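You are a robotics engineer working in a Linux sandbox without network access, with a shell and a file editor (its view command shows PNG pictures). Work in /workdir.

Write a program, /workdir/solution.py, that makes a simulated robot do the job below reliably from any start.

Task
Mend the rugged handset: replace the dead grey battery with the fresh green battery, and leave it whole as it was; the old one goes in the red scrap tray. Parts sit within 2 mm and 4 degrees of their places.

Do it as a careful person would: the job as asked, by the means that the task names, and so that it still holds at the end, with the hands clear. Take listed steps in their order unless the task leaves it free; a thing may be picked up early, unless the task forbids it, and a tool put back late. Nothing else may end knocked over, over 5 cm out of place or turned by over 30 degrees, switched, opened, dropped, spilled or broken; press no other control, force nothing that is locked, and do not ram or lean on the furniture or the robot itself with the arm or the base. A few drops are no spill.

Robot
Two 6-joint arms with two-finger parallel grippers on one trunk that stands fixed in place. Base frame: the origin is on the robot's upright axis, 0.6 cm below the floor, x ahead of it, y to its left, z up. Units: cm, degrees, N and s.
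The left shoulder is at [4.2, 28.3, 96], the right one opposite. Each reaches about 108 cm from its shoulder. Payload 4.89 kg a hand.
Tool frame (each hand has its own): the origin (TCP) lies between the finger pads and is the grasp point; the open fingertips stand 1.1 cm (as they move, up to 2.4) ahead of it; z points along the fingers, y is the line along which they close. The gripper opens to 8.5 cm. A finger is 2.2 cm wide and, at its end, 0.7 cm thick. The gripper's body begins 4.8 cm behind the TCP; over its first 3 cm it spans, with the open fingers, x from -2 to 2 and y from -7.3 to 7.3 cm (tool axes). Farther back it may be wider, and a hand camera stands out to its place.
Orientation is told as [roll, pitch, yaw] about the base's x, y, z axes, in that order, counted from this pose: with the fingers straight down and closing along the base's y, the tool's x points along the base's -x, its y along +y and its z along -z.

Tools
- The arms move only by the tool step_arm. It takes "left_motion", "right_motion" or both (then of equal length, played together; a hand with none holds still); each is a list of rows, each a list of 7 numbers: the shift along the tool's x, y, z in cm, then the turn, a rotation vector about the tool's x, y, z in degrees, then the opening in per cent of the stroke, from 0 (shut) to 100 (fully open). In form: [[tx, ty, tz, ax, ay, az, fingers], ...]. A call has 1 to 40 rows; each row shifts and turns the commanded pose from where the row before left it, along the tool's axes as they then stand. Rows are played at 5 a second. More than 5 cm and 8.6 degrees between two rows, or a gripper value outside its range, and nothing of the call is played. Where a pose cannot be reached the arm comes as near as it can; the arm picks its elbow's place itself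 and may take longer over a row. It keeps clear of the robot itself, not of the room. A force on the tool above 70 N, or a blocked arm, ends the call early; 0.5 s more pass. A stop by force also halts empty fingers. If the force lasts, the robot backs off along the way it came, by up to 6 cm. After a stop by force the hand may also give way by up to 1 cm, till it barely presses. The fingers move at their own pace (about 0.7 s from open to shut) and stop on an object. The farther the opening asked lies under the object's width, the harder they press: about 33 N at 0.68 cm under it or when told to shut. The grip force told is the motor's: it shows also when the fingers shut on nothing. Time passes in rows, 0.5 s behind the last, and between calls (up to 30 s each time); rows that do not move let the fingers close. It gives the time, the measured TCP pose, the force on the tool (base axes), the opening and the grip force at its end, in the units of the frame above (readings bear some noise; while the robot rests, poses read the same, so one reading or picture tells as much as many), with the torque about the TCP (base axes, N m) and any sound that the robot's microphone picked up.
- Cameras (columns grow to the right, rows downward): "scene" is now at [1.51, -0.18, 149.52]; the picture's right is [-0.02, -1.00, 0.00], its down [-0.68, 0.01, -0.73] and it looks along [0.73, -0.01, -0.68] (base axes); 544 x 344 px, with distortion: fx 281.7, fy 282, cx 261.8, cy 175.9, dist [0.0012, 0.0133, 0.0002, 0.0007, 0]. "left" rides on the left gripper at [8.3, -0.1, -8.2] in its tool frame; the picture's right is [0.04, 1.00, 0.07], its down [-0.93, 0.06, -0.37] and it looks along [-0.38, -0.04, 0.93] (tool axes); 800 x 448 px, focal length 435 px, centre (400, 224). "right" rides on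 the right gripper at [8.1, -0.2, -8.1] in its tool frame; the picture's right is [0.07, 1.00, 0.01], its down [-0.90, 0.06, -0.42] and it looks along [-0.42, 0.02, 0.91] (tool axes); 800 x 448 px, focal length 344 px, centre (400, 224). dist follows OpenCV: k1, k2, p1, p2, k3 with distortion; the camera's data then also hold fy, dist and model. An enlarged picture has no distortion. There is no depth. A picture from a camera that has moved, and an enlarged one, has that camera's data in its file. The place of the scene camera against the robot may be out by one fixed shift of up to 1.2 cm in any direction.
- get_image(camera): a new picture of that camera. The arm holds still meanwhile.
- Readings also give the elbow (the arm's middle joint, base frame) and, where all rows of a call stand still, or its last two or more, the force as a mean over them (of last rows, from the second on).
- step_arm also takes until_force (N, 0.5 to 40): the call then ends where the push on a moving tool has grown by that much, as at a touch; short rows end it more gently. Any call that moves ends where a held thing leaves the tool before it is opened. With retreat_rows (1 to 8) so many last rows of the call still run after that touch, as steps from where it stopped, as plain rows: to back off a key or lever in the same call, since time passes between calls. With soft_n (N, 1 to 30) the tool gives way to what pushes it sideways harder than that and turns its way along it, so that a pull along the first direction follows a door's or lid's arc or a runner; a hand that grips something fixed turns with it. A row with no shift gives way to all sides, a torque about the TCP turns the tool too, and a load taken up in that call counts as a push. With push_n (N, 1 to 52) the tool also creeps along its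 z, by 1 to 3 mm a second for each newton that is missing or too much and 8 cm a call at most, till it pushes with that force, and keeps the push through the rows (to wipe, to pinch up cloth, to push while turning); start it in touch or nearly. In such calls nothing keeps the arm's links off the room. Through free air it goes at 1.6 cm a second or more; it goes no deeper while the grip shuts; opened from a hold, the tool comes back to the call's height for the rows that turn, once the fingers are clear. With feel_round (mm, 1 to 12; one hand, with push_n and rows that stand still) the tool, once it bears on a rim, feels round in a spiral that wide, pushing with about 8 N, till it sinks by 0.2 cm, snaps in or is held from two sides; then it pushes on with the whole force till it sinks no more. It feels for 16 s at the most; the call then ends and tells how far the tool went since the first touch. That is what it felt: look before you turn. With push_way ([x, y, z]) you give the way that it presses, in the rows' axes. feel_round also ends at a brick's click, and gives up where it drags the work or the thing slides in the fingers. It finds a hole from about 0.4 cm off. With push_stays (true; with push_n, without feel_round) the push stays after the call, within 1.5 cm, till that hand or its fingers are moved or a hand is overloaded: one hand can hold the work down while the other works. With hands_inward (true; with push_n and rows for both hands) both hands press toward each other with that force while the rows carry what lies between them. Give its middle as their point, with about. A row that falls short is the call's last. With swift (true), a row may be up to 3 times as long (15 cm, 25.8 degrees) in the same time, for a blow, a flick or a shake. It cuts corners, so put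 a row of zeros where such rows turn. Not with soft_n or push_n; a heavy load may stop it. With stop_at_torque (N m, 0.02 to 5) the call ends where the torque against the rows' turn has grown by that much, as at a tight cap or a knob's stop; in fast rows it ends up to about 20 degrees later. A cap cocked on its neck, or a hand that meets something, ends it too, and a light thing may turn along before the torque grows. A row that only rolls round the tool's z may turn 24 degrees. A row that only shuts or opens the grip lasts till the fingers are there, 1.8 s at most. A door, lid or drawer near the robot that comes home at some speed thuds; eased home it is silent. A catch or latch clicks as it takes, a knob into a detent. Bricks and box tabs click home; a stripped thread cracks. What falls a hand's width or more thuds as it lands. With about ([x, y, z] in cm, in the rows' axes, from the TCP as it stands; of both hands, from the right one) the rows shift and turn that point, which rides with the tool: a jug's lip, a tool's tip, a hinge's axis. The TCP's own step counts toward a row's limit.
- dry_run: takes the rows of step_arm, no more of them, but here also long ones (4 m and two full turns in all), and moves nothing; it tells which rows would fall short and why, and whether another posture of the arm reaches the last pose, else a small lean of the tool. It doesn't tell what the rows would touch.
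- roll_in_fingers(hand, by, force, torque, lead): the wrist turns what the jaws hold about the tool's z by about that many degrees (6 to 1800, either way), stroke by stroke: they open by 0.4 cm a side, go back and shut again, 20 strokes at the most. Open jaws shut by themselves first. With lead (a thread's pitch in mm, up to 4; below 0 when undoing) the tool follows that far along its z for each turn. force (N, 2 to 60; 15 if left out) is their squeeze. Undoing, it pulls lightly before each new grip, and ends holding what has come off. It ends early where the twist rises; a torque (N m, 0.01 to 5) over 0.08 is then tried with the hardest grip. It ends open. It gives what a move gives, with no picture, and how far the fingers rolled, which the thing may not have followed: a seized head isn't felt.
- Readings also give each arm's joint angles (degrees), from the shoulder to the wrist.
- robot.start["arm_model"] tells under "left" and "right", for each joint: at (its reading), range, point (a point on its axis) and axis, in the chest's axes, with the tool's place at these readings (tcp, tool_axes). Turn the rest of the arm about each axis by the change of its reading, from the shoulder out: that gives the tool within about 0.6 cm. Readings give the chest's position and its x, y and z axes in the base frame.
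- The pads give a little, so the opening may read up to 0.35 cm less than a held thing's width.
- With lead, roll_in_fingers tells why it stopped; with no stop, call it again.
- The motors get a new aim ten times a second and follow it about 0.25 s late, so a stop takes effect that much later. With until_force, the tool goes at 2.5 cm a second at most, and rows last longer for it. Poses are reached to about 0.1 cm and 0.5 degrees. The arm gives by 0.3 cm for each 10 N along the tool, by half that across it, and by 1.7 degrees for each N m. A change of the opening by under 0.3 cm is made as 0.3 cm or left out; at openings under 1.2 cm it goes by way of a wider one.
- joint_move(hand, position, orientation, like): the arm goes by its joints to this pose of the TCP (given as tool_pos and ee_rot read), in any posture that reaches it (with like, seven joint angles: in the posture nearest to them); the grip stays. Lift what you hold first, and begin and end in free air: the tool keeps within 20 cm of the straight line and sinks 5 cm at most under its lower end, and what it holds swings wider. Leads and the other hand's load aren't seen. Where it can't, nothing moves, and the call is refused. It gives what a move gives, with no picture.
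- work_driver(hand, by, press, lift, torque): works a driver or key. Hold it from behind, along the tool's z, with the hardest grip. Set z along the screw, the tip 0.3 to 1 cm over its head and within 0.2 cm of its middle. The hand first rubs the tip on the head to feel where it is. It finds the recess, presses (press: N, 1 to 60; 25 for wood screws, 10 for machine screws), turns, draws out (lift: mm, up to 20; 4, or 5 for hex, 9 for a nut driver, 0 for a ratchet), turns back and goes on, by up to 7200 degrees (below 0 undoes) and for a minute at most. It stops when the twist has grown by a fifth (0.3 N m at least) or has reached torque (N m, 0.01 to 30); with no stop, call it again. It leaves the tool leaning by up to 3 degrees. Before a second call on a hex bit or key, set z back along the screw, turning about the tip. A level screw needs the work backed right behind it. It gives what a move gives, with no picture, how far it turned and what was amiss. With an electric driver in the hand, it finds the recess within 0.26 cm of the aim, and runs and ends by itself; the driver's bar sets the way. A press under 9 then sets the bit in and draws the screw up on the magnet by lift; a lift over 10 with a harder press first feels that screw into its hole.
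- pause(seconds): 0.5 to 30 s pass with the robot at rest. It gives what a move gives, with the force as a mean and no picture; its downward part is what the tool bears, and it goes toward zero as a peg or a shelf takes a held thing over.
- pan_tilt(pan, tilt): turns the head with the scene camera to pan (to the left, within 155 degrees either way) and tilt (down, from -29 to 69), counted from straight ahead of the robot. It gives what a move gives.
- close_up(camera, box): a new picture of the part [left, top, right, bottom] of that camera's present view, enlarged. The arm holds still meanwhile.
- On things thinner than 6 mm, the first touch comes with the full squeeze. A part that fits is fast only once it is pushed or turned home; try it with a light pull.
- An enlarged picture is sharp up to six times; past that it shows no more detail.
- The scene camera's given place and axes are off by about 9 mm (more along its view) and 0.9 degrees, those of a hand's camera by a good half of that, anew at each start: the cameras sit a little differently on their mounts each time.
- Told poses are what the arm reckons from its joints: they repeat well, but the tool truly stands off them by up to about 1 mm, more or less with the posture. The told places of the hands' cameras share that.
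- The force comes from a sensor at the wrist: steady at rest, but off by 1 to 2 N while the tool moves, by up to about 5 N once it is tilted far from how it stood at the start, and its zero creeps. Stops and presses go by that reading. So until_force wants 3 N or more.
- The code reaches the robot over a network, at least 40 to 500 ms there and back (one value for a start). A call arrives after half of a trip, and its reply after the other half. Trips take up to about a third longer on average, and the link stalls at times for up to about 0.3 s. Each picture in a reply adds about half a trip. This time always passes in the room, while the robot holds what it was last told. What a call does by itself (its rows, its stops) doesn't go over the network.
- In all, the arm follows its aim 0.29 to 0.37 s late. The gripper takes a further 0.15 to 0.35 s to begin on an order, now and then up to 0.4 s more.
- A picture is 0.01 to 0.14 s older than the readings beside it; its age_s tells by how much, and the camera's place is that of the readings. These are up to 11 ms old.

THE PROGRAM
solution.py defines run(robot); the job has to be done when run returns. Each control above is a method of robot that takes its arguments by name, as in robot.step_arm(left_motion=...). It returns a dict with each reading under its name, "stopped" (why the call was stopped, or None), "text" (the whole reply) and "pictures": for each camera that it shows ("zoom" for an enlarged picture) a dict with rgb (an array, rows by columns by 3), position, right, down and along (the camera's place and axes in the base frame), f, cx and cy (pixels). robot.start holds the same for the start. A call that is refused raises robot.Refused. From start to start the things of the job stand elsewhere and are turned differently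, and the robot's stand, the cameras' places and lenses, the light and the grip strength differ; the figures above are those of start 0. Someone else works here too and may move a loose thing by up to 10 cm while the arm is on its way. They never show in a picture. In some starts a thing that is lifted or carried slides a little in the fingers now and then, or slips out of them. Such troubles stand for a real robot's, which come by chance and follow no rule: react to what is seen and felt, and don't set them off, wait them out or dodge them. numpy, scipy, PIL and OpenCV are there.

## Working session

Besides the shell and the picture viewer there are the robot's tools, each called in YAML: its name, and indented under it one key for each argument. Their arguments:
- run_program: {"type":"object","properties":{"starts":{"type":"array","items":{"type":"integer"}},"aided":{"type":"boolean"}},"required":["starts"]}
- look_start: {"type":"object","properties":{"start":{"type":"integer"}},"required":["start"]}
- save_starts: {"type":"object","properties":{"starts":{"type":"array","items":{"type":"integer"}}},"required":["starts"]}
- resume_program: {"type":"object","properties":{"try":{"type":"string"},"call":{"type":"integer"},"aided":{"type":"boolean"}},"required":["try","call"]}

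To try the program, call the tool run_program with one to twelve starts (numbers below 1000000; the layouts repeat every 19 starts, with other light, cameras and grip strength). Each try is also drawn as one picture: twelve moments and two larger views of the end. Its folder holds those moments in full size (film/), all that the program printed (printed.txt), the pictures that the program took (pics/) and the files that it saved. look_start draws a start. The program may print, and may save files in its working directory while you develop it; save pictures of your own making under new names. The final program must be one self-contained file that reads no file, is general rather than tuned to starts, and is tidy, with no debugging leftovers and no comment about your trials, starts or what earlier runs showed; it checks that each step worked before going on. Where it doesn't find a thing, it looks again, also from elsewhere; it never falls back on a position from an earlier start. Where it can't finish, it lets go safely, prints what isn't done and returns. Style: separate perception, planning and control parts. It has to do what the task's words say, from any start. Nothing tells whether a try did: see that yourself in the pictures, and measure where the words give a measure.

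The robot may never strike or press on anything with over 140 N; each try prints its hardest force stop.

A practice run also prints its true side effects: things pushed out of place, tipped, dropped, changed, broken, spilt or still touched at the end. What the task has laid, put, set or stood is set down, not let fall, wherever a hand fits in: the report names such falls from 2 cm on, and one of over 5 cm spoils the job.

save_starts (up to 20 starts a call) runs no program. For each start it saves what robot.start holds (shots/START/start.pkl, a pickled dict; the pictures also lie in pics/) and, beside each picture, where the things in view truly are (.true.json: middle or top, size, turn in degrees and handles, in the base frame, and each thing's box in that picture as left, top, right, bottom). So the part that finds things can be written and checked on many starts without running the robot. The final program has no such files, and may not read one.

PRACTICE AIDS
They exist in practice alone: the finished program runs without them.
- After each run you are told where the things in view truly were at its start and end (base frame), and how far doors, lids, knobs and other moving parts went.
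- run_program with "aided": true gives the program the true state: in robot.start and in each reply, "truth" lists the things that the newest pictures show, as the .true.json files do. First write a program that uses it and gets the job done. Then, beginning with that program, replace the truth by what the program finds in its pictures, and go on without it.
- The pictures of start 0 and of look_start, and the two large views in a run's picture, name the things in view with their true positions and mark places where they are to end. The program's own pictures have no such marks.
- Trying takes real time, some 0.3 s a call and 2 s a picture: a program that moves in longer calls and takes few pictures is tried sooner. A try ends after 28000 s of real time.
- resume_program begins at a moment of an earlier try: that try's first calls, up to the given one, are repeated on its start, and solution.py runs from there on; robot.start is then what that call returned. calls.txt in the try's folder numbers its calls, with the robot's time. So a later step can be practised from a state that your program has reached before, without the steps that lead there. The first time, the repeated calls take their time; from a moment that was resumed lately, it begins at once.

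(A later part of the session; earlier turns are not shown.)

```bash
cd /workdir && wc -l src/*.py && cat src/00_head.py src/10_parts.py && cat tools/build.sh
```

```text
  135 src/00_head.py
  131 src/10_parts.py
  304 src/20_perception.py
  102 src/21_survey.py
  256 src/30_planning.py
  334 src/40_control.py
  143 src/50_job.py
 1405 total
"""Replace the battery of a rugged handset that is clamped in a vice.

The cover is pulled off and laid on the mat, the dead battery is set down in the
scrap tray, the fresh one is laid in the bay, and the cover is snapped on again.

Lengths are in cm, angles in degrees and forces in N. A pose is a 4 x 4 matrix, in
the base frame unless its name says otherwise. A part's frame lies in its middle,
with x toward its window or contacts and z out of its printed face.
"""
from collections import namedtuple
from itertools import product

import cv2
import numpy as np
from scipy.ndimage import gaussian_filter1d, maximum_filter1d
from scipy.spatial.transform import Rotation


class Setback(Exception):
    """A step went wrong in a way that a new look and a new try may mend."""


class Stuck(Exception):
    """The job cannot be finished."""


# ======================================================================================
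# Geometry
# ======================================================================================

UP = np.array([0.0, 0.0, 1.0])


def rigid(rotation=np.eye(3), place=(0.0, 0.0, 0.0)):
    pose = np.eye(4)
    pose[:3, :3], pose[:3, 3] = rotation, place
    return pose


def shift(x=0.0, y=0.0, z=0.0):
    return rigid(place=(x, y, z))


def spin(vector):
    """The rotation matrix of a rotation vector."""
    return cv2.Rodrigues(np.radians(np.asarray(vector, float)))[0]


def spin_vector(rotation):
    return Rotation.from_matrix(rotation[:3, :3]).as_rotvec(degrees=True)


def level(place, heading=0.0):
    """A pose with z up and x toward the heading."""
    return rigid(spin(UP * heading), place)


def nudged(pose, step):
    """The pose after a step (shift, then rotation vector) along its own axes."""
    return pose @ rigid(spin(step[3:6]), step[:3])


def raised(pose, height):
    return shift(z=height) @ pose


def turned(pose, vector):
    """The pose turned about its own origin by a rotation vector in base axes."""
    return rigid(spin(vector) @ pose[:3, :3], pose[:3, 3])


def inverse(pose):
    back = pose[:3, :3].T
    return rigid(back, -back @ pose[:3, 3])


def mapped(pose, points):
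    return np.asarray(points, float) @ pose[:3, :3].T + pose[:3, 3]


def unit(vectors):
    return vectors / (np.linalg.norm(vectors, axis=-1, keepdims=True) + 1e-12)


def wrapped(angle):
    return (angle + 180.0) % 360.0 - 180.0


def heading_of(pose):
    return np.degrees(np.arctan2(pose[1, 0], pose[0, 0]))


def angle_between(a, b):
    return np.degrees(np.arctan2(np.linalg.norm(np.cross(a, b)), np.dot(a, b)))


def swing(a, b):
    """The shortest rotation vector that turns direction a into b."""
    return unit(np.cross(a, b)) * angle_between(a, b)


def tilt_of(pose):
    return angle_between(pose[:3, 2], UP)


def upper_face(pose):
    """The index and the upward direction of the pose's most upright axis."""
    axis = np.abs(pose[2, :3]).argmax()
    return axis, pose[:3, axis] * np.sign(pose[2, axis])


def laid_flat(pose):
    return turned(pose, swing(upper_face(pose)[1], UP))


def distance(a, b):
    return np.linalg.norm(a[:3, 3] - b[:3, 3])


def near(a, b, length, angle):
    return distance(a, b) <= length and np.linalg.norm(spin_vector(inverse(a) @ b)) <= angle


class Box(namedtuple("Box", "pose size")):
    def points(self):
        """A lattice that fills the box, corners included."""
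        ticks = [np.linspace(-side / 2, side / 2, int(side / 1.5) + 2) for side in self.size]
        return mapped(self.pose, list(product(*ticks)))

    def distances(self, points):
        """Signed distances of points from the box; below zero inside it."""
        over = np.abs(mapped(inverse(self.pose), points)) - np.asarray(self.size) / 2
        return np.linalg.norm(np.maximum(over, 0), axis=-1) + np.minimum(over.max(axis=-1), 0)


# ======================================================================================
# The parts, at their nominal size
# ======================================================================================

Mark = namedtuple("Mark", "outline colour crisp")
Edges = namedtuple("Edges", "points tangents outward contrast weight")


def oblong(x0, x1, y0, y1, radius=0.0):
    """The outline of a rectangle with rounded corners, anticlockwise."""
    centres = [(x1 - radius, y1 - radius), (x0 + radius, y1 - radius),
               (x0 + radius, y0 + radius), (x1 - radius, y0 + radius)]
    arc = np.linspace(0, np.pi / 2, 7 if radius else 1)
    return np.array([(x + radius * np.cos(a), y + radius * np.sin(a))
                     for k, (x, y) in enumerate(centres) for a in arc + k * np.pi / 2])


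def disc(x, y, radius):
    return oblong(x - radius, x + radius, y - radius, y + radius, radius)


def walk(outline, spacing):
    """Evenly spaced points of an outline, clear of its corners, and their tangents."""
    loop = np.vstack([outline, outline[:1]])
    run = np.r_[0, np.cumsum(np.linalg.norm(np.diff(loop, axis=0), axis=1) + 1e-9)]
    stations = np.arange(spacing / 2, run[-1], spacing)
    before, points, after = (
        np.column_stack([np.interp((stations + d) % run[-1], run, side) for side in loop.T])
        for d in (-0.05, 0.0, 0.05))
    smooth = np.linalg.norm(after - before, axis=1) > 0.0975
    return points[smooth], unit(after - before)[smooth]


class Part:
    """A slab with rounded corners, with marks on its top face and a plain underside.
    `greenness` is the range of green's share in its colour, under any light."""

    def __init__(self, name, size, corner, colour, greenness, marks, scale):
        self.name, self.greenness = name, greenness
        self.size = np.array(size) * scale
        self.length, self.width, self.height = self.size
        self.colour = np.array(colour, float)
        self.marks = [m._replace(outline=np.float32(m.outline) * scale) for m in marks]
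        self.outline = oblong(-self.length / 2, self.length / 2,
                              -self.width / 2, self.width / 2, corner * scale)
        self.rim = self._edges(*walk(self.outline, self.length / 36), (0, 0, 0), 0.6)
        self.print = Edges(*map(np.concatenate, zip(
            *(self._mark_edges(mark) for mark in self.marks if mark.crisp))))

    def box(self, pose):
        return Box(pose, self.size)

    def colour_at(self, point):
        for mark in reversed(self.marks):
            if cv2.pointPolygonTest(np.float32(mark.outline), tuple(point), False) >= 0:
                return mark.colour
        return self.colour

    def _edges(self, points, tangents, contrast, weight):
        count = len(points)
        tangents = np.c_[tangents, np.zeros(count)]
        return Edges(np.c_[points, np.full(count, self.height / 2)], tangents,
                     np.cross(tangents, UP), np.broadcast_to(contrast, (count, 3)),
                     np.full(count, weight))

    def _mark_edges(self, mark):
        points, tangents = walk(mark.outline, self.length / 55)
        outward = tangents[:, ::-1] * (1, -1)
        inside, outside = (np.array([self.colour_at(p) for p in points + d * outward], float)
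                           for d in (-0.03, 0.03))
        shown = (inside == mark.colour).all(axis=1) & (inside != outside).any(axis=1)
        shown &= (np.abs(points) < self.size[:2] / 2 - 0.05).all(axis=1)
        return self._edges(points[shown], tangents[shown], unit(outside - inside)[shown], 1.0)

    def drawing(self, density):
        """The top face at so many pixels a cm; columns run along x and rows along y."""
        fine = 8
        shape = 2 * np.round((self.size[:2] / 2 - 0.15) * density - 0.5).astype(int) + 1
        canvas = np.full((shape[1] * fine, shape[0] * fine, 3), self.colour, np.float32)
        for mark in self.marks:
            pixels = (mark.outline * density + shape / 2) * fine - 0.5
            cv2.fillPoly(canvas, [np.round(pixels).astype(np.int32)], mark.colour)
        small = cv2.resize(canvas, tuple(shape), interpolation=cv2.INTER_AREA)
        return cv2.GaussianBlur(small, (0, 0), 0.6)


def make_cover(scale):
    dark = (45, 45, 45)
    marks = [Mark(oblong(x - 0.14, x + 0.14, -2.0, 2.0, 0.13), dark, True)
             for x in np.linspace(-5.2, -0.4, 7)]
    marks.append(Mark(oblong(3.7, 5.5, -0.9, 0.9), dark, True))
    return Part("cover", (13.2, 5.6, 1.2), 1.1, (205, 155, 35), (0.32, 0.52), marks, scale)


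def make_battery(name, body, greenness, ink, blemishes, scale):
    def lettering(share, *bounds):
        return Mark(oblong(*bounds), tuple(np.add(body, share * np.subtract(ink, body))), False)

    marks = [lettering(0.65, -1.95, 0.71, 0.77, 1.45), lettering(0.4, -2.55, 1.32, 0.08, 0.33),
             lettering(0.25, -1.97, 0.74, -0.47, -0.27), *blemishes,
             Mark([(1.4, 0.5), (1.4, -0.5), (2.2, 0.0)], ink, True),
             Mark(oblong(2.36, 2.92, -1.9, 1.9), (40, 40, 42), True)]
    marks += [Mark(oblong(2.59, 3.0, y - 0.13, y + 0.13), (165, 130, 55), True)
              for y in (0.6, 1.0, 1.4)]
    return Part(name, (6.0, 4.0, 0.95), 0.2, body, greenness, marks, scale)


def make_fresh_battery(scale):
    return make_battery("fresh battery", (50, 140, 70), (0.368, 1.0), (220, 220, 220), [], scale)


def make_dead_battery(scale):
    stain = (150, 105, 55)
    blemishes = [Mark(disc(-1.1, -0.9, 0.8), stain, True), Mark(disc(-1.8, -0.4, 0.6), stain, True),
                 Mark(oblong(-0.64, 1.22, -1.63, -0.75), (165, 75, 70), False)]
    return make_battery("dead battery", (140, 140, 140), (0.28, 0.376), (45, 45, 45),
                        blemishes, scale)


# In the frame of the fitted cover: the middle of the battery, the height of the mat, and the
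# vice with the open handset as blocks (x from, x to, half width, top).
BAY_MIDDLE = (-1.2, 0.0, -0.125)
MAT_LEVEL = -3.8
VICE_BLOCKS = [(-10.2, 10.2, 4.2, -2.8), (-8.4, 8.4, 2.4, -0.8), (8.4, 11.6, 0.8, -0.8),
               (-6.6, 6.6, 2.8, -0.6), (3.8, 5.4, 0.8, 0.6), (-6.3, -3.0, 2.5, -0.3),
               (0.5, 6.3, 2.5, -0.3)]
COVER_AREA = 85.0
TRAY_SIZE, TRAY_WALL = np.array([9.6, 12.5, 2.5]), 0.35
BACKDROP_LEAN = 28.0


#!/bin/bash
# usage: build.sh [extra dev files]
cd /workdir; cat src/*.py "$@" > solution.py; python3 -c "import ast;ast.parse(open('solution.py').read())"; wc -l solution.py
```

```bash
cd /workdir && cat src/20_perception.py
```

```text
# ======================================================================================
# Perception
# ======================================================================================

Fit = namedtuple("Fit", "pose support")
Sighted = namedtuple("Sighted", "points pixels normals weight share")

# How far a fit may stray from its guess: along the part's x, y, z and about them.
ANY_POSE = (3.0, 3.0, 3.0, 30.0, 30.0, 30.0)
LEVEL_POSE = (3.0, 3.0, 3.0, 1e-4, 1e-4, 30.0)
HELD_POSE = (1.0, 0.3, 1.0, 1.0, 10.0, 3.0)

# The support from which a fit is believed, and from which no better one is sought.
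LIKELY, CERTAIN = 0.62, 0.8


def camera_pose(picture):
    axes = np.column_stack([picture[axis] for axis in ("right", "down", "along")])
    return rigid(Rotation.from_matrix(axes).as_matrix(), picture["position"])


class View:
    """A picture with the pose of its camera."""

    def __init__(self, picture, pose):
        self.rgb = np.float32(picture["rgb"])
        self.shape = np.array(self.rgb.shape[1::-1])
        self.focal = picture["f"]
        self.centre = np.array([picture["cx"], picture["cy"]])
        self.pose = pose

    def project(self, points):
        local = mapped(inverse(self.pose), points)
        return self.centre + self.focal * local[..., :2] / np.maximum(local[..., 2:], 0.1)

    def shows(self, pixels, border=0.0):
        return ((pixels >= border) & (pixels <= self.shape - 1 - border)).all(axis=-1)

    def density(self, point):
        """Pixels a cm at that point."""
        return self.focal / max((point - self.pose[:3, 3]) @ self.pose[:3, 2], 1.0)

    def align(self, seen, true):
        """Shift the camera so that its line of sight to a place passes through the true place."""
        eye = self.pose[:3, 3]
        ray = unit(seen - eye)
        self.pose = shift(*(true - eye - ray * (ray @ (true - eye)))) @ self.pose

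    def at_height(self, pixels, height):
        """Where the pixels' rays meet a level plane."""
        flat = (np.asarray(pixels, float) - self.centre) / self.focal
        rays = flat @ self.pose[:3, :2].T + self.pose[:3, 2]
        return self.pose[:3, 3] + rays * (height - self.pose[2, 3]) / np.minimum(rays[..., 2:], -0.05)

    def flattened(self, image, plane, half, density):
        """The image as it lies on a plane's x and y, `half` pixels to each side of its origin."""
        local = inverse(self.pose) @ plane @ shift(-half / density, -half / density)
        lens = np.array([[self.focal, 0, self.centre[0]], [0, self.focal, self.centre[1]], [0, 0, 1]])
        warp = lens @ (local[:3, [0, 1, 3]] / (density, density, 1))
        return cv2.warpPerspective(image, warp, (2 * half + 1, 2 * half + 1),
                                   flags=cv2.INTER_LINEAR | cv2.WARP_INVERSE_MAP)


def tint(rgb):
    """Colour without brightness."""
    return (rgb + 4) / (rgb.sum(axis=-1, keepdims=True) + 12)


def shows_print(view, pose):
    return mapped(inverse(pose), view.pose[:3, 3])[2] > 0


def face_toward(view, part, pose):
    return pose @ shift(z=part.height * (shows_print(view, pose) - 0.5))


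def window_mean(image, drawing):
    """The image's mean under the drawing, wherever that fits into it."""
    rows, columns = drawing.shape[:2]
    return cv2.blur(image, (columns - 6, rows - 6))[rows // 2:-(rows // 2), columns // 2:-(columns // 2)]


def print_scores(image, drawing):
    return cv2.matchTemplate(image, drawing, cv2.TM_CCOEFF_NORMED)


def outline_scores(image, drawing):
    """High where the image has a plain oblong of the drawing's size."""
    rows, columns = drawing.shape[:2]
    shades = np.log(image + 12)
    across, down = (np.tanh(1.2 * np.linalg.norm(cv2.Sobel(shades, -1, *way), axis=2))
                    for way in ((1, 0), (0, 1)))
    ends = cv2.blur(cv2.dilate(across - down / 2, np.ones((1, 3))), (1, rows))[rows // 2:-(rows // 2)]
    sides = cv2.blur(cv2.dilate(down - across / 2, np.ones((3, 1))), (columns, 1))[:, columns // 2:-(columns // 2)]
    borders = [ends[:, :1 - columns], ends[:, columns - 1:], sides[:1 - rows], sides[rows - 1:]]
    return (np.min(borders, axis=0) + np.mean(borders, axis=0)) / 2 - window_mean(across + down, drawing) / 2


def match_face(view, part, plane, radius, count=1):
    """The likeliest poses of a part that lies in a plane, near its origin: [(score, pose), ...]."""
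    density = 30 / part.length if part.length < 9 else 52 / part.length
    printed, face = shows_print(view, plane), face_toward(view, part, plane)
    drawing = part.drawing(density)
    wanted = tint(drawing.mean(axis=(0, 1)) if printed else part.colour)
    blurred = cv2.GaussianBlur(view.rgb, (0, 0), max(0.3, 0.4 * view.density(face[:3, 3]) / density))
    half = int((radius + part.length / 2) * density) + 1
    middle = np.array(drawing.shape[1::-1]) // 2
    found = []
    for heading in np.arange(0, 360 if printed else 180, 60 / part.length):
        turn = level((0, 0, 0), heading)
        flat = view.flattened(blurred, face @ turn, half, density)
        colour = window_mean(flat, drawing)
        score = (print_scores if printed else outline_scores)(flat, drawing)
        score -= np.maximum(np.abs(tint(colour) - wanted).sum(axis=2) - 0.2, 0)
        score[colour.sum(axis=2) < 20] = 0
        for _ in range(count):
            _, best, _, corner = cv2.minMaxLoc(score)
            found.append((best, plane @ turn @ shift(*(corner + middle - half) / density)))
            cv2.circle(score, corner, int(middle[1]), 0, -1)
    return strongest(found, count, 2.0, 30)


def strongest(matches, count, length, angle):
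    """The best matches that differ by more than a length or an angle."""
    kept = []
    for score, pose in sorted(matches, key=lambda match: -match[0]):
        if len(kept) < count and not any(near(pose, other, length, angle) for _, other in kept):
            kept.append((score, pose))
    return kept


def visible_edges(part, eye):
    """The edges to look for from a point of the part's own frame: its silhouette and print or,
    from below, the border of its underside."""
    rim = part.rim
    facing = np.einsum("ij,ij->i", eye - rim.points, rim.outward) > 0
    upper = ~facing & (eye[2] > 0)
    heights = np.where(upper, 1, -1) * (part.height / 2 - 0.06)
    edges = [rim._replace(points=np.c_[rim.points[:, :2], heights])]
    if unit(eye)[2] > 0.25:
        edges.append(part.print)
    return Edges(*map(np.concatenate, zip(*edges)))


def find_edges(view, part, pose, reach):
    """Search the picture across each edge of the part, up to `reach` to either side."""
    edges = visible_edges(part, mapped(inverse(pose), view.pose[:3, 3]))
    density = view.density(pose[:3, 3])
    span = max(reach * density, 2.0)
    shown = view.shows(view.project(mapped(pose, edges.points)), span + 2)
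    if shown.sum() < 20:
        return None
    edges = Edges(*(field[shown] for field in edges))
    pixels, ahead, outside = (view.project(mapped(pose, edges.points + 0.01 * way))
                              for way in (0, edges.tangents, edges.outward))
    along = unit(ahead - pixels)
    normals = along[:, ::-1] * (1, -1)
    normals *= np.where(np.einsum("ij,ij->i", normals, outside - pixels) < 0, -1, 1)[:, None]

    steps = np.arange(-np.ceil(span) - 3, np.ceil(span) + 3.1, 0.5)
    lanes = np.linspace(-1, 1, 3) * max(1.0, 0.03 * density)
    grid = pixels[:, None] + normals[:, None] * steps[:, None]
    profile = np.mean([cv2.remap(view.rgb, np.float32(grid + along[:, None] * lane), None,
                                 cv2.INTER_LINEAR, borderMode=cv2.BORDER_REPLICATE)
                       for lane in lanes], axis=0)
    slope = 2 * gaussian_filter1d(profile, 1.8, axis=1, order=1, mode="nearest")
    response = np.where(edges.contrast.any(axis=1)[:, None],
                        np.einsum("ijk,ik->ij", slope, edges.contrast), np.linalg.norm(slope, axis=2))
    floor = 1.2 + 0.012 * np.linalg.norm(profile, axis=2)
    peaks = (response >= np.roll(response, 1, 1)) & (response > np.roll(response, -1, 1))
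    peaks &= (response > floor) & (np.abs(steps) <= span)
    merit = np.where(peaks, np.sqrt(np.abs(response)) * np.exp(-0.7 * (steps / span) ** 2), 0)
    best = np.clip(merit.argmax(axis=1), 1, len(steps) - 2)
    low, top, high = (response[np.arange(len(best)), best + d] for d in (-1, 0, 1))
    offsets = steps[best] + 0.25 * np.clip((high - low) / (2 * top - low - high + 1e-6), -1, 1)
    return Sighted(edges.points, pixels + normals * offsets[:, None], normals / density,
                   edges.weight * peaks.any(axis=1), shown.mean())


def misfit(view, sighted, pose, growth=1.0):
    """How far the part's edges lie from those found in the picture."""
    pixels = view.project(mapped(pose, sighted.points * growth))
    return np.einsum("ij,ij->i", pixels - sighted.pixels, sighted.normals)


def solve(errors, start, weight, spread, leeway):
    """Robust Gauss-Newton steps on `errors`, with a pull toward zero set by `leeway`."""
    state = np.array(start, float)
    for _ in range(4):
        error = errors(state)
        slopes = np.column_stack([(errors(state + step) - error) / 1e-4
                                  for step in np.eye(len(state)) * 1e-4])
        trust = weight / (1 + (error / spread) ** 2) / 0.1 ** 2
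        pull = 1 / np.square(leeway)
        state -= np.linalg.solve(slopes.T * trust @ slopes + np.diag(pull),
                                 slopes.T * trust @ error + pull * state)
    return state


def looks_like(view, part, pose):
    """Whether the picture has the part's colour there and, for its underside, no print."""
    face = face_toward(view, part, pose)
    patch = view.flattened(view.rgb, face, 10, 28 / part.width)
    shade = np.log(patch.sum(axis=2) + 30)
    plain = np.abs(shade - cv2.blur(shade, (9, 9))).mean() < 0.06
    return (part.greenness[0] < tint(patch.mean(axis=(0, 1)))[1] < part.greenness[1]
            and (plain or shows_print(view, pose)))


def refine(views, part, guess, leeway, reaches=(0.3, 0.2, 0.12, 0.07)):
    """Draw a guessed pose onto the edges of pictures, each of which may be a little out of place.
    The support is the share of the part's edges that then lie on one."""
    def seen_by(k, state):
        return shift(*views[k].pose[:3, :2] @ state[6 + 2 * k:8 + 2 * k]) @ nudged(guess, state)

    def errors(state):
        return [misfit(views[k], sighted, seen_by(k, state)) for k, sighted in sightings.items()]

    state = np.zeros(6 + 2 * len(views))
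    for reach in reaches:
        found = (find_edges(view, part, seen_by(k, state), reach) for k, view in enumerate(views))
        sightings = {k: sighted for k, sighted in enumerate(found) if sighted}
        if not sightings:
            return Fit(guess, 0.0)
        weight = np.concatenate([sighted.weight for sighted in sightings.values()])
        state = solve(lambda trial: np.concatenate(errors(trial)), state, weight, reach / 4,
                      (*leeway, *[0.03] * 2 * len(views)))
    pose, shares = nudged(guess, state), []
    for (k, sighted), error in zip(sightings.items(), errors(state)):
        close = (np.abs(error) < max(0.03, 0.7 / views[k].density(pose[:3, 3]))) & (sighted.weight > 0)
        shares.append(close.mean() * min(1.0, 3 * sighted.share) * looks_like(views[k], part, pose))
    return Fit(pose, np.mean(shares))


def best_pose(fits):
    """The pose of the best of a series of fits, or None if none is to be believed."""
    best = Fit(None, LIKELY)
    for fit in fits:
        best = max(best, fit, key=lambda item: item.support)
        if best.support > CERTAIN:
            break
    return best.pose


def locate(view, part, planes, radius):
    """The pose of a part that lies about in one of the planes, near its origin, or None."""
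    def guesses():
        yield from planes
        matches = [match for plane in planes for match in match_face(view, part, plane, radius, 2)]
        yield from (pose for _, pose in strongest(matches, 5, 0.1, 1))

    return best_pose(refine([view], part, guess, ANY_POSE) for guess in guesses())


def locate_fallen(views, part, place, radius):
    """The pose of a part that lies anyhow round a place on the mat, or None."""
    slopes = [spin(UP * way) @ (tilt, 0, 0) for tilt, way in product((18, 34, 50), range(0, 360, 30))]

    def best_in(view, planes, span, count):
        matches = [match for plane in planes for match in match_face(view, part, plane, span)]
        return strongest(matches, count, 0.5, 10)

    def guesses():
        seeds = []
        for view, face in product(views, (np.eye(4), FLIP)):
            planes = [level(place + UP * height) @ face for height in (0.5, 2.0, 4.0)]
            seeds += [(score, view, pose) for score, pose in best_in(view, planes, radius, 1)]
        for _, view, seed in sorted(seeds, key=lambda item: -item[0]):
            yield seed
            for _, pose in best_in(view, [turned(seed, slope) for slope in slopes], 1.5, 3):
                yield pose
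                yield refine([view], part, pose, ANY_POSE).pose

    reaches = (0.6, 0.45, 0.3, 0.2, 0.12, 0.07)
    return best_pose(refine(views, part, guess, ANY_POSE, reaches) for guess in guesses())


def locate_held(view, part, guess):
    """The pose of a part that may have slid or swung between the pads."""
    slips = sorted(product((0, -0.35, 0.35, -0.8, 0.8), (0, -0.4, -0.8, 0.4), (0, -8, 8, -18, 18)),
                   key=lambda slip: 1.5 * abs(slip[0]) + abs(slip[1]) + abs(slip[2]) / 12)
    return best_pose(refine([view], part, nudged(guess, (x, 0, z, 0, pitch, 0)), HELD_POSE)
                     for x, z, pitch in slips[:40])


def calibrate(views, part, poses):
    """From one hand's views of a level part, each with the pose that it shows there:
    the correction of the camera's mount, the part's true pose, and its size against the model."""
    pairs = [(view, find_edges(view, part, pose, 0.07)) for view, pose in zip(views, poses)]
    guess = level(poses[-1][:3, 3], heading_of(poses[-1]))

    def errors(state):
        undo, pose = inverse(nudged(np.eye(4), state[:6])), nudged(guess, state[6:12])
        return np.concatenate([misfit(view, sighted, view.pose @ undo @ inverse(view.pose) @ pose,
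                                      1 + state[12]) for view, sighted in pairs])

    leeway = (0.2, 0.2, 0.2, 0.2, 0.2, 0.2, *LEVEL_POSE, 0.1)
    weight = np.concatenate([sighted.weight for _, sighted in pairs])
    state = np.zeros(13)
    for spread in (5.0, 0.3, 0.05):
        state = solve(errors, state, weight, spread, leeway)
    return nudged(np.eye(4), state[:6]), nudged(guess, state[6:12]), 1 + state[12]
```

```bash
cd /workdir && cat src/21_survey.py src/30_planning.py
```

```text
def depth_planes(view, place, spread):
    """Level planes along the line of sight through a place of uncertain distance."""
    sight = place - view.pose[:3, 3]
    return [level(place + sight * share) for share in np.arange(-spread, spread + 0.01, 0.08)]


def coloured(view, hue, spread, saturation):
    hues, saturations, values = cv2.split(
        cv2.cvtColor(cv2.GaussianBlur(view.rgb, (0, 0), 0.8), cv2.COLOR_RGB2HSV))
    return np.uint8((np.abs(wrapped(hues - hue)) < spread) & (saturations > saturation) & (values > 20))


def green(view):
    return coloured(view, 150, 45, 0.25)


def red(view):
    return coloured(view, 356, 24, 0.47)


def cleaned(mask, gap, speck):
    """The mask with narrow gaps filled and thin things wiped away."""
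    mask = cv2.morphologyEx(np.uint8(mask), cv2.MORPH_CLOSE, np.ones((gap | 1,) * 2, np.uint8))
    return cv2.morphologyEx(mask, cv2.MORPH_OPEN, np.ones((speck | 1,) * 2, np.uint8))


def cover_candidates(view):
    """Where the cover would be if it were one of the yellow patches amid green, likeliest first."""
    greenery = green(view)
    _, _, stats, centres = cv2.connectedComponentsWithStats(cleaned(coloured(view, 48, 22, 0.45), 3, 1))
    found = []
    for area, centre in zip(stats[1:, cv2.CC_STAT_AREA], centres[1:]):
        side = int(4 * np.sqrt(area))
        share = cv2.getRectSubPix(greenery, (side, side), tuple(centre)).mean()
        ray = view.pose[:3, :3] @ np.r_[(centre - view.centre) / view.focal, 1]
        depth = view.focal * np.sqrt(COVER_AREA * max(-ray[2], 0) / area)
        if share > 0.25 and 40 < depth < 170:
            found.append((share, view.pose[:3, 3] + ray * depth))
    return [place for _, place in sorted(found, key=lambda item: -item[0])]


def locate_tray(view, mat_height):
    """The pose of the scrap tray's middle, with x along its short side, or None."""
    outlines, _ = cv2.findContours(cleaned(red(view), 5, 3), cv2.RETR_EXTERNAL, cv2.CHAIN_APPROX_SIMPLE)
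    for hull in sorted(map(cv2.convexHull, outlines), key=cv2.contourArea, reverse=True)[:4]:
        area, footprint = cv2.intersectConvexConvex(*(
            np.float32(view.at_height(hull[:, 0], mat_height + z)[:, :2]) for z in (0, TRAY_SIZE[2])))
        if area < 25:
            continue
        centre, sides, heading = cv2.minAreaRect(footprint)
        unseen = TRAY_SIZE[:2] - sorted(sides)
        if unseen.min() < -3:
            continue
        # What is not seen of it lies beyond the picture's border or behind the fingers.
        seen = level((*centre, mat_height + TRAY_SIZE[2] / 2), heading + 90 * (sides[0] > sides[1]))
        return max((seen @ shift(*np.maximum(unseen - 0.3, 0) * way) for way in product((-0.5, 0.5), repeat=2)),
                   key=lambda pose: np.linalg.norm(view.project(pose[:3, 3]) / view.shape - (0.5, 0.35)))
    return None


class Mat:
    """The work mat and what stands behind it, on a plane whose origin lies under the handset
    and whose y points away from the robot."""

    DENSITY, HALF = 2, 100

    def __init__(self, view, plane):
        self.plane, self.height = plane, plane[2, 3]
        self.ticks = np.arange(-self.HALF, self.HALF + 1) / self.DENSITY
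        self.cells = np.dstack(np.meshgrid(self.ticks, self.ticks, 0))
        rgb, greenery, colourful = (view.flattened(image, plane, self.HALF, self.DENSITY) for image in (
            cv2.GaussianBlur(view.rgb, (0, 0), 1.0), green(view), coloured(view, 0, 180, 0.25)))

        nearby = (np.linalg.norm(self.cells, axis=2) < 16) & (greenery > 0)
        alike = np.abs(tint(rgb) - np.median(tint(rgb[nearby]), axis=0)).sum(axis=2) < 0.15
        _, patches = cv2.connectedComponents(cleaned(alike & greenery, 3, 3))
        bare = np.uint8(np.isin(patches, patches[nearby]) & (patches > 0))
        self.margins = cv2.distanceTransform(bare, cv2.DIST_L2, 5) / self.DENSITY

        shade = rgb.max(axis=2)
        shade /= np.median(shade[(cv2.dilate(bare, np.ones((9, 9))) > 0) & (bare == 0)])
        flat = cv2.dilate(greenery | (colourful & (shade > 0.6)), np.ones((6, 5))) > 0
        busy = cv2.morphologyEx(shade, cv2.MORPH_GRADIENT, np.ones((3, 1))) > 0.09
        tall = (busy | (shade < 0.6) | (shade > 1.3)) & ~flat
        self.tall = cv2.dilate(np.uint8(tall), np.ones((1, 9))) > 0

    def margin(self, points):
        """How much bare mat there is round the points."""
        cells = np.round(mapped(inverse(self.plane), points)[:, :2] * self.DENSITY) + self.HALF
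        columns, rows = np.clip(cells, 0, 2 * self.HALF).astype(int).T
        return self.margins[rows, columns].min()

    def bare_places(self):
        return mapped(self.plane, self.cells[::3, ::3][self.margins[::3, ::3] > 3])

    def backdrop(self):
        """Leaning boxes that stand for the leaflet and whatever else is behind the handset."""
        ends = (self.tall & (self.cells[..., 1] > 6)) | (self.cells[..., 1] > 22)
        return [Box(nudged(self.plane, (x, y - 0.5, 0, -BACKDROP_LEAN, 0, 0)) @ shift(0, 10, 17), (3, 20, 34))
                for x, y in zip(self.ticks[::6], self.ticks[ends.argmax(axis=0)][::6])]


# ======================================================================================
# Planning
# ======================================================================================

# From a part's frame to that of a tool above it, with the camera over the part's +x end.
FLIP = rigid(np.diag([1.0, -1.0, -1.0]))
STROKE = 8.5
FINGER_PLAY = 1.0     # how much wider than a part the fingers open
TIP_GAP = 0.1         # how far above a part's foot the gripping fingertips end
HEADROOM = 1.2        # kept between all that moves and all that it passes
MAX_LEAN = 58.0       # of the tool from the vertical

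# `hold` is the part's pose in the tool's frame, and `top` the part's own direction that is up
# when it is set down. The grades say how that leaves it; only a square grasp suits the handset.
Grasp = namedtuple("Grasp", "hold width top grade")
PRINT_DOWN, ON_EDGE, PRINT_UP, SQUARE = range(4)
Posture = namedtuple("Posture", "stretch roll link")


def tip_reach(opening):
    """How far the fingertips stand ahead of the TCP."""
    return np.interp(opening, (0.0, 2.0, 3.5, 4.5, 5.5, 6.5, 7.5, 8.5),
                     (2.40, 2.43, 2.31, 2.18, 2.00, 1.77, 1.48, 1.10))


def hand_points(opening):
    """Points on the fingers, the gripper's body and the camera, in the tool's frame."""
    profile = [(0, 0), (0.8, 0), (0.8, 0.9), (0.9, 1.8), (1.6, 2.6), (2.5, 4.0), (3.1, 5.5), (3.1, 7.0)]
    fingers = [(x, side * (opening / 2 + out), tip_reach(opening) - back)
               for x, side, (out, back) in product((-1.2, 0, 1.2), (-1, 1), profile)]
    return np.array([*fingers, *product((-2, 2), (-7.3, 7.3), (-5.5, -9)),
                     *product((-4.5, 4.5), (-4.5, 0, 4.5), (-8, -16)),
                     *product((6, 10.5), (-2.3, 0, 2.3), (-7, -11))])


def backed_off(tool, length):
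    """The tool drawn back so that its camera still looks at what was between the fingers."""
    return tool @ shift(-min(0.2 * length, 1.5), 0, -length)


def viewpoint(place, heading, height):
    """The pose of a tool, `height` over a place, whose camera looks at it."""
    return level(place, heading) @ shift(0.42 * height - 4.8, 0, height) @ FLIP


class Reach:
    """What one arm can do with its elbow up."""

    WRIST_TO_TCP, WRIST_LINK, SIDESTEP = 24.2, 10.0, 13.4
    MAX_STRETCH, MAX_ROLL = 80.5, 168.0

    def __init__(self, start, side):
        self.shoulder = np.add(start["chest position"], start["arm_model"][side]["point"][0])
        self.sidestep = self.SIDESTEP * np.sign(self.shoulder[1])

    def posture(self, tool):
        """The span of upper arm and forearm, the last joint's angle, and the wrist link's way."""
        wrist = mapped(tool, (0, 0, -self.WRIST_TO_TCP)) - self.shoulder
        bearing = np.arctan2(wrist[1], wrist[0]) + np.arcsin(self.sidestep / max(np.hypot(*wrist[:2]), 14))
        sideways = np.array([-np.sin(bearing), np.cos(bearing), 0])
        link = unit(np.cross(tool[:3, 2], sideways))
        return Posture(np.linalg.norm(wrist + self.sidestep * sideways - self.WRIST_LINK * link),
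                       np.degrees(np.arctan2(-link @ tool[:3, 1], -link @ tool[:3, 0])), link)

    def wrist_points(self, tool):
        """Points on the housings of the wrist's joints."""
        ball = 6.5 * unit(np.array(list(product((-1, 0, 1), repeat=3))))
        outer = mapped(tool, (0, 0, -self.WRIST_TO_TCP))
        return np.concatenate([outer + ball, outer - self.WRIST_LINK * self.posture(tool).link + ball])

    def covers(self, tool):
        """Whether the arm can work at that pose, and look at it from farther back."""
        postures = self.posture(tool), self.posture(backed_off(tool, 8))
        return all(p.stretch < self.MAX_STRETCH and abs(p.roll) < self.MAX_ROLL for p in postures)

    def outward(self, pose):
        return unit((pose[:3, 3] - self.shoulder) * (1, 1, 0))

    def drawn_in(self, tool):
        """The pose moved toward the shoulder until the arm is long enough for it."""
        for _ in range(60):
            if self.posture(tool).stretch < self.MAX_STRETCH:
                break
            tool = shift(*-self.outward(tool)) @ tool
        return tool

    def blend(self, start, goal):
        """Poses along a straight way that turn in the direction that the wrist allows."""
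        roll = UP * (self.posture(start).roll - self.posture(goal).roll)
        rest = spin_vector(start[:3, :3].T @ goal[:3, :3] @ spin(-roll))
        count = int(max(distance(start, goal) / 3, np.linalg.norm(roll + rest) / 8)) + 2
        return [rigid(start[:3, :3] @ spin(rest * t) @ spin(roll * t), (start + (goal - start) * t)[:3, 3])
                for t in np.linspace(0, 1, count)]

    def strain(self, bench):
        """How ill the arm suits the work on this bench."""
        tools = [raised(pose, 2) @ FLIP for pose in bench.places.values()]
        misses = 100 * (not self.covers(tools[0])) + 20 * sum(not self.covers(tool) for tool in tools)
        if bench.tray is not None:
            tools.append(bench.tray @ FLIP)
        return misses + max(abs(self.posture(tool).stretch - 50) for tool in tools)


class Bench:
    """What is known of the things on the bench, and the ways and places that are free."""

    def __init__(self, overview, home, scale):
        self.home = home
        self.cover, self.dead, self.fresh = (
            make(scale) for make in (make_cover, make_dead_battery, make_fresh_battery))
        self.vice = [Box(home @ shift(scale * (x0 + x1) / 2, 0, scale * (top + MAT_LEVEL) / 2),
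                         scale * np.array([x1 - x0, 2 * half, top - MAT_LEVEL]))
                     for x0, x1, half, top in VICE_BLOCKS]
        facing_robot = home[:2, 1] @ home[:2, 3] < 0
        self.mat = Mat(overview, home @ level((0, 0, MAT_LEVEL * scale), 180 * facing_robot))
        self.backdrop = self.mat.backdrop()
        self.front = heading_of(self.mat.plane) - 90
        self.tray = locate_tray(overview, self.mat.height)
        self.places = {self.cover: home, self.dead: home @ shift(*np.multiply(BAY_MIDDLE, scale))}
        (score, pose), = match_face(overview, self.fresh, raised(self.mat.plane, self.fresh.height / 2), 42)
        if score > 0.7:
            self.places[self.fresh] = pose
        self.shunned = []

    def tray_boxes(self):
        """The tray's floor and its four walls."""
        if self.tray is None:
            return []
        faces = np.array([(0, 0, -1), (1, 0, 0), (-1, 0, 0), (0, 1, 0), (0, -1, 0)])
        return [Box(self.tray @ shift(*face * (TRAY_SIZE - TRAY_WALL) / 2),
                    np.where(face, TRAY_WALL, TRAY_SIZE)) for face in faces]

    def in_tray(self, part):
        return Box(self.tray, TRAY_SIZE + (0, 0, 0.4)).distances(part.box(self.places[part]).points()).max() < 0

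    def obstacles(self, but=None):
        parts = [part.box(pose) for part, pose in self.places.items() if part is not but]
        return self.vice + self.backdrop + self.tray_boxes() + parts

    def clearance(self, points, but=None):
        """The least distance of each set of points from the things that stand on the bench."""
        return np.min([box.distances(points).min(axis=-1) for box in self.obstacles(but)], axis=0)

    def route(self, poses, body, load=None):
        """The poses raised just enough for the body's points to pass over everything."""
        lifts = np.arange(0, 10, 0.25)
        heights = []
        for pose in poses:
            points = mapped(pose, body) + lifts[:, None, None] * UP
            free = self.clearance(points, load) > HEADROOM
            free &= points[..., 2].min(axis=1) > self.mat.height + HEADROOM + 0.5
            heights.append(pose[2, 3] + lifts[free].min(initial=lifts[-1]))
        return [raised(pose, height - pose[2, 3]) for pose, height in zip(poses, maximum_filter1d(heights, 3))]


def grasp_options(part):
    """Ways to take a part by two of its edges, from either face: [(cost, grasp), ...]."""
    options = []
    for flip, turn, lean, offset, depth in product(
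            (0, 180), (0, 90, 180, 270), (0, 15, -15, 28, -28, -40, -52), (0, 0.25, -0.25), (1, 0.65)):
        length, width = part.size[1::-1] if turn % 180 else part.size[:2]
        if width + FINGER_PLAY > STROKE:
            continue
        face = rigid(spin((flip, 0, 0)) @ spin(UP * turn))
        drop = part.height * depth - TIP_GAP - 1.1 * abs(np.sin(np.radians(lean)))
        tips = nudged(face, (offset * length, 0, part.height / 2 - drop, 0, lean, 0))
        hold = inverse(tips @ FLIP @ shift(z=-tip_reach(width)))
        cost = (turn % 180) / 30 + (turn > 0) + abs(lean) / 6 + 8 * abs(offset) + 15 * (1 - depth)
        if not flip:
            top, grade = UP, PRINT_UP if cost else SQUARE
        elif lean < -45:
            top, grade = -face[:3, 0], ON_EDGE
        else:
            top, grade = -UP, PRINT_DOWN
        options.append((cost, Grasp(hold, width, top, grade)))
    return options


def room_for(bench, reach, part, pose, grasp):
    """How far the open hand and the wrist stay from other things, on their way to a part."""
    tool = pose @ inverse(grasp.hold)
    if tilt_of(tool @ FLIP) > MAX_LEAN or not reach.covers(tool):
        return -np.inf
    hand = hand_points(grasp.width + FINGER_PLAY)
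    points = np.concatenate([reach.wrist_points(tool), reach.wrist_points(backed_off(tool, 8)),
                             *(mapped(tool @ shift(z=-back), hand) for back in (0.1, 1.3, 2.5))])
    room, over_mat = bench.clearance(points, part), points[:, 2].min() - bench.mat.height
    return room if over_mat > 0 else min(room, over_mat)


def plan_grasp(bench, reach, part, pose, favourite=None):
    """The plainest grasp that has room, or None. Parts for the handset must get their print up."""
    def merit(option):
        cost, grasp = option
        if part is not bench.dead:
            cost += 25 * max(PRINT_UP - grasp.grade, 0)
        if favourite and near(grasp.hold, favourite.hold, 0.01, 1):
            cost -= 4
        return cost + max(tilt_of(pose @ inverse(grasp.hold) @ FLIP) - 40, 0) / 3

    best, least = None, np.inf
    for option in sorted(grasp_options(part), key=merit):
        if merit(option) >= least:
            break
        room = room_for(bench, reach, part, pose, option[1])
        cost = merit(option) + 80 * max(-room, 0)
        if cost < least:
            best, least = option[1], cost
    return best


def standing(part, grasp, now, height):
    """The pose in which a held part would rest on a level surface under it."""
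    pose = turned(now, swing(now[:3, :3] @ grasp.top, UP))
    return raised(pose, height - part.box(pose).points()[:, 2].min())


def plan_spot(bench, reach, part, grasp, now):
    """A pose on the bare mat for a held part, from which it can be taken with a better grasp."""
    rest = standing(part, grasp, now, bench.mat.height)
    align = heading_of(bench.home) - heading_of(rest @ inverse(grasp.hold))
    lane = np.linspace(bench.places[bench.fresh][:3, 3], bench.home[:3, 3], 12)

    def cost(option):
        place, turn = option
        in_lane = part is not bench.fresh and np.linalg.norm(lane - place, axis=1).min() < 10
        return (np.linalg.norm(place - now[:3, 3]) + 0.3 * np.linalg.norm(place - bench.home[:3, 3])
                + abs(wrapped(align + turn)) / 8 + 8 * in_lane + 2 * max(32 - place[0], 0))

    options = sorted(product(bench.mat.bare_places(), range(0, 360, 45)), key=cost)
    for room, (place, turn) in product((2.5, 0.8), options):
        spot = turned(rigid(rest[:3, :3], (*place[:2], rest[2, 3])), UP * (align + turn))
        body = part.box(spot).points()
        if (bench.mat.margin(body) > room
                and all(distance(spot, other) > part.length for other in bench.shunned)
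                and bench.clearance(body, part) > room
                and room_for(bench, reach, part, spot, grasp) > room):
            regrasp = plan_grasp(bench, reach, part, spot)
            if regrasp and (part is bench.dead or regrasp.grade > min(grasp.grade, PRINT_UP)):
                return spot
    raise Stuck(f"there is no free place for the {part.name}")


def plan_tray_spot(bench, reach, part, grasp, now):
    """A pose on the tray's floor for a held part; it leans only where the arm is too short."""
    flat = turned(now, swing(now[:3, 2] * np.sign(-grasp.hold[2, 2]), UP))
    align = wrapped(2 * (heading_of(bench.tray) - heading_of(flat @ inverse(grasp.hold)))) / 2
    for lean, turn in product(range(0, 48, 4), (0, 180, 90, -90)):
        spot = turned(rigid(flat[:3, :3], bench.tray[:3, 3]), UP * (align + turn))
        spot = turned(spot, np.cross(reach.outward(spot), UP) * lean)
        spot = raised(spot, bench.mat.height + TRAY_WALL - part.box(spot).points()[:, 2].min())
        if room_for(bench, reach, part, raised(spot, 0.3 + lean / 50), grasp) > 0:
            return spot
    raise Setback(f"the {part.name} cannot be laid in the scrap tray as it is held")
```

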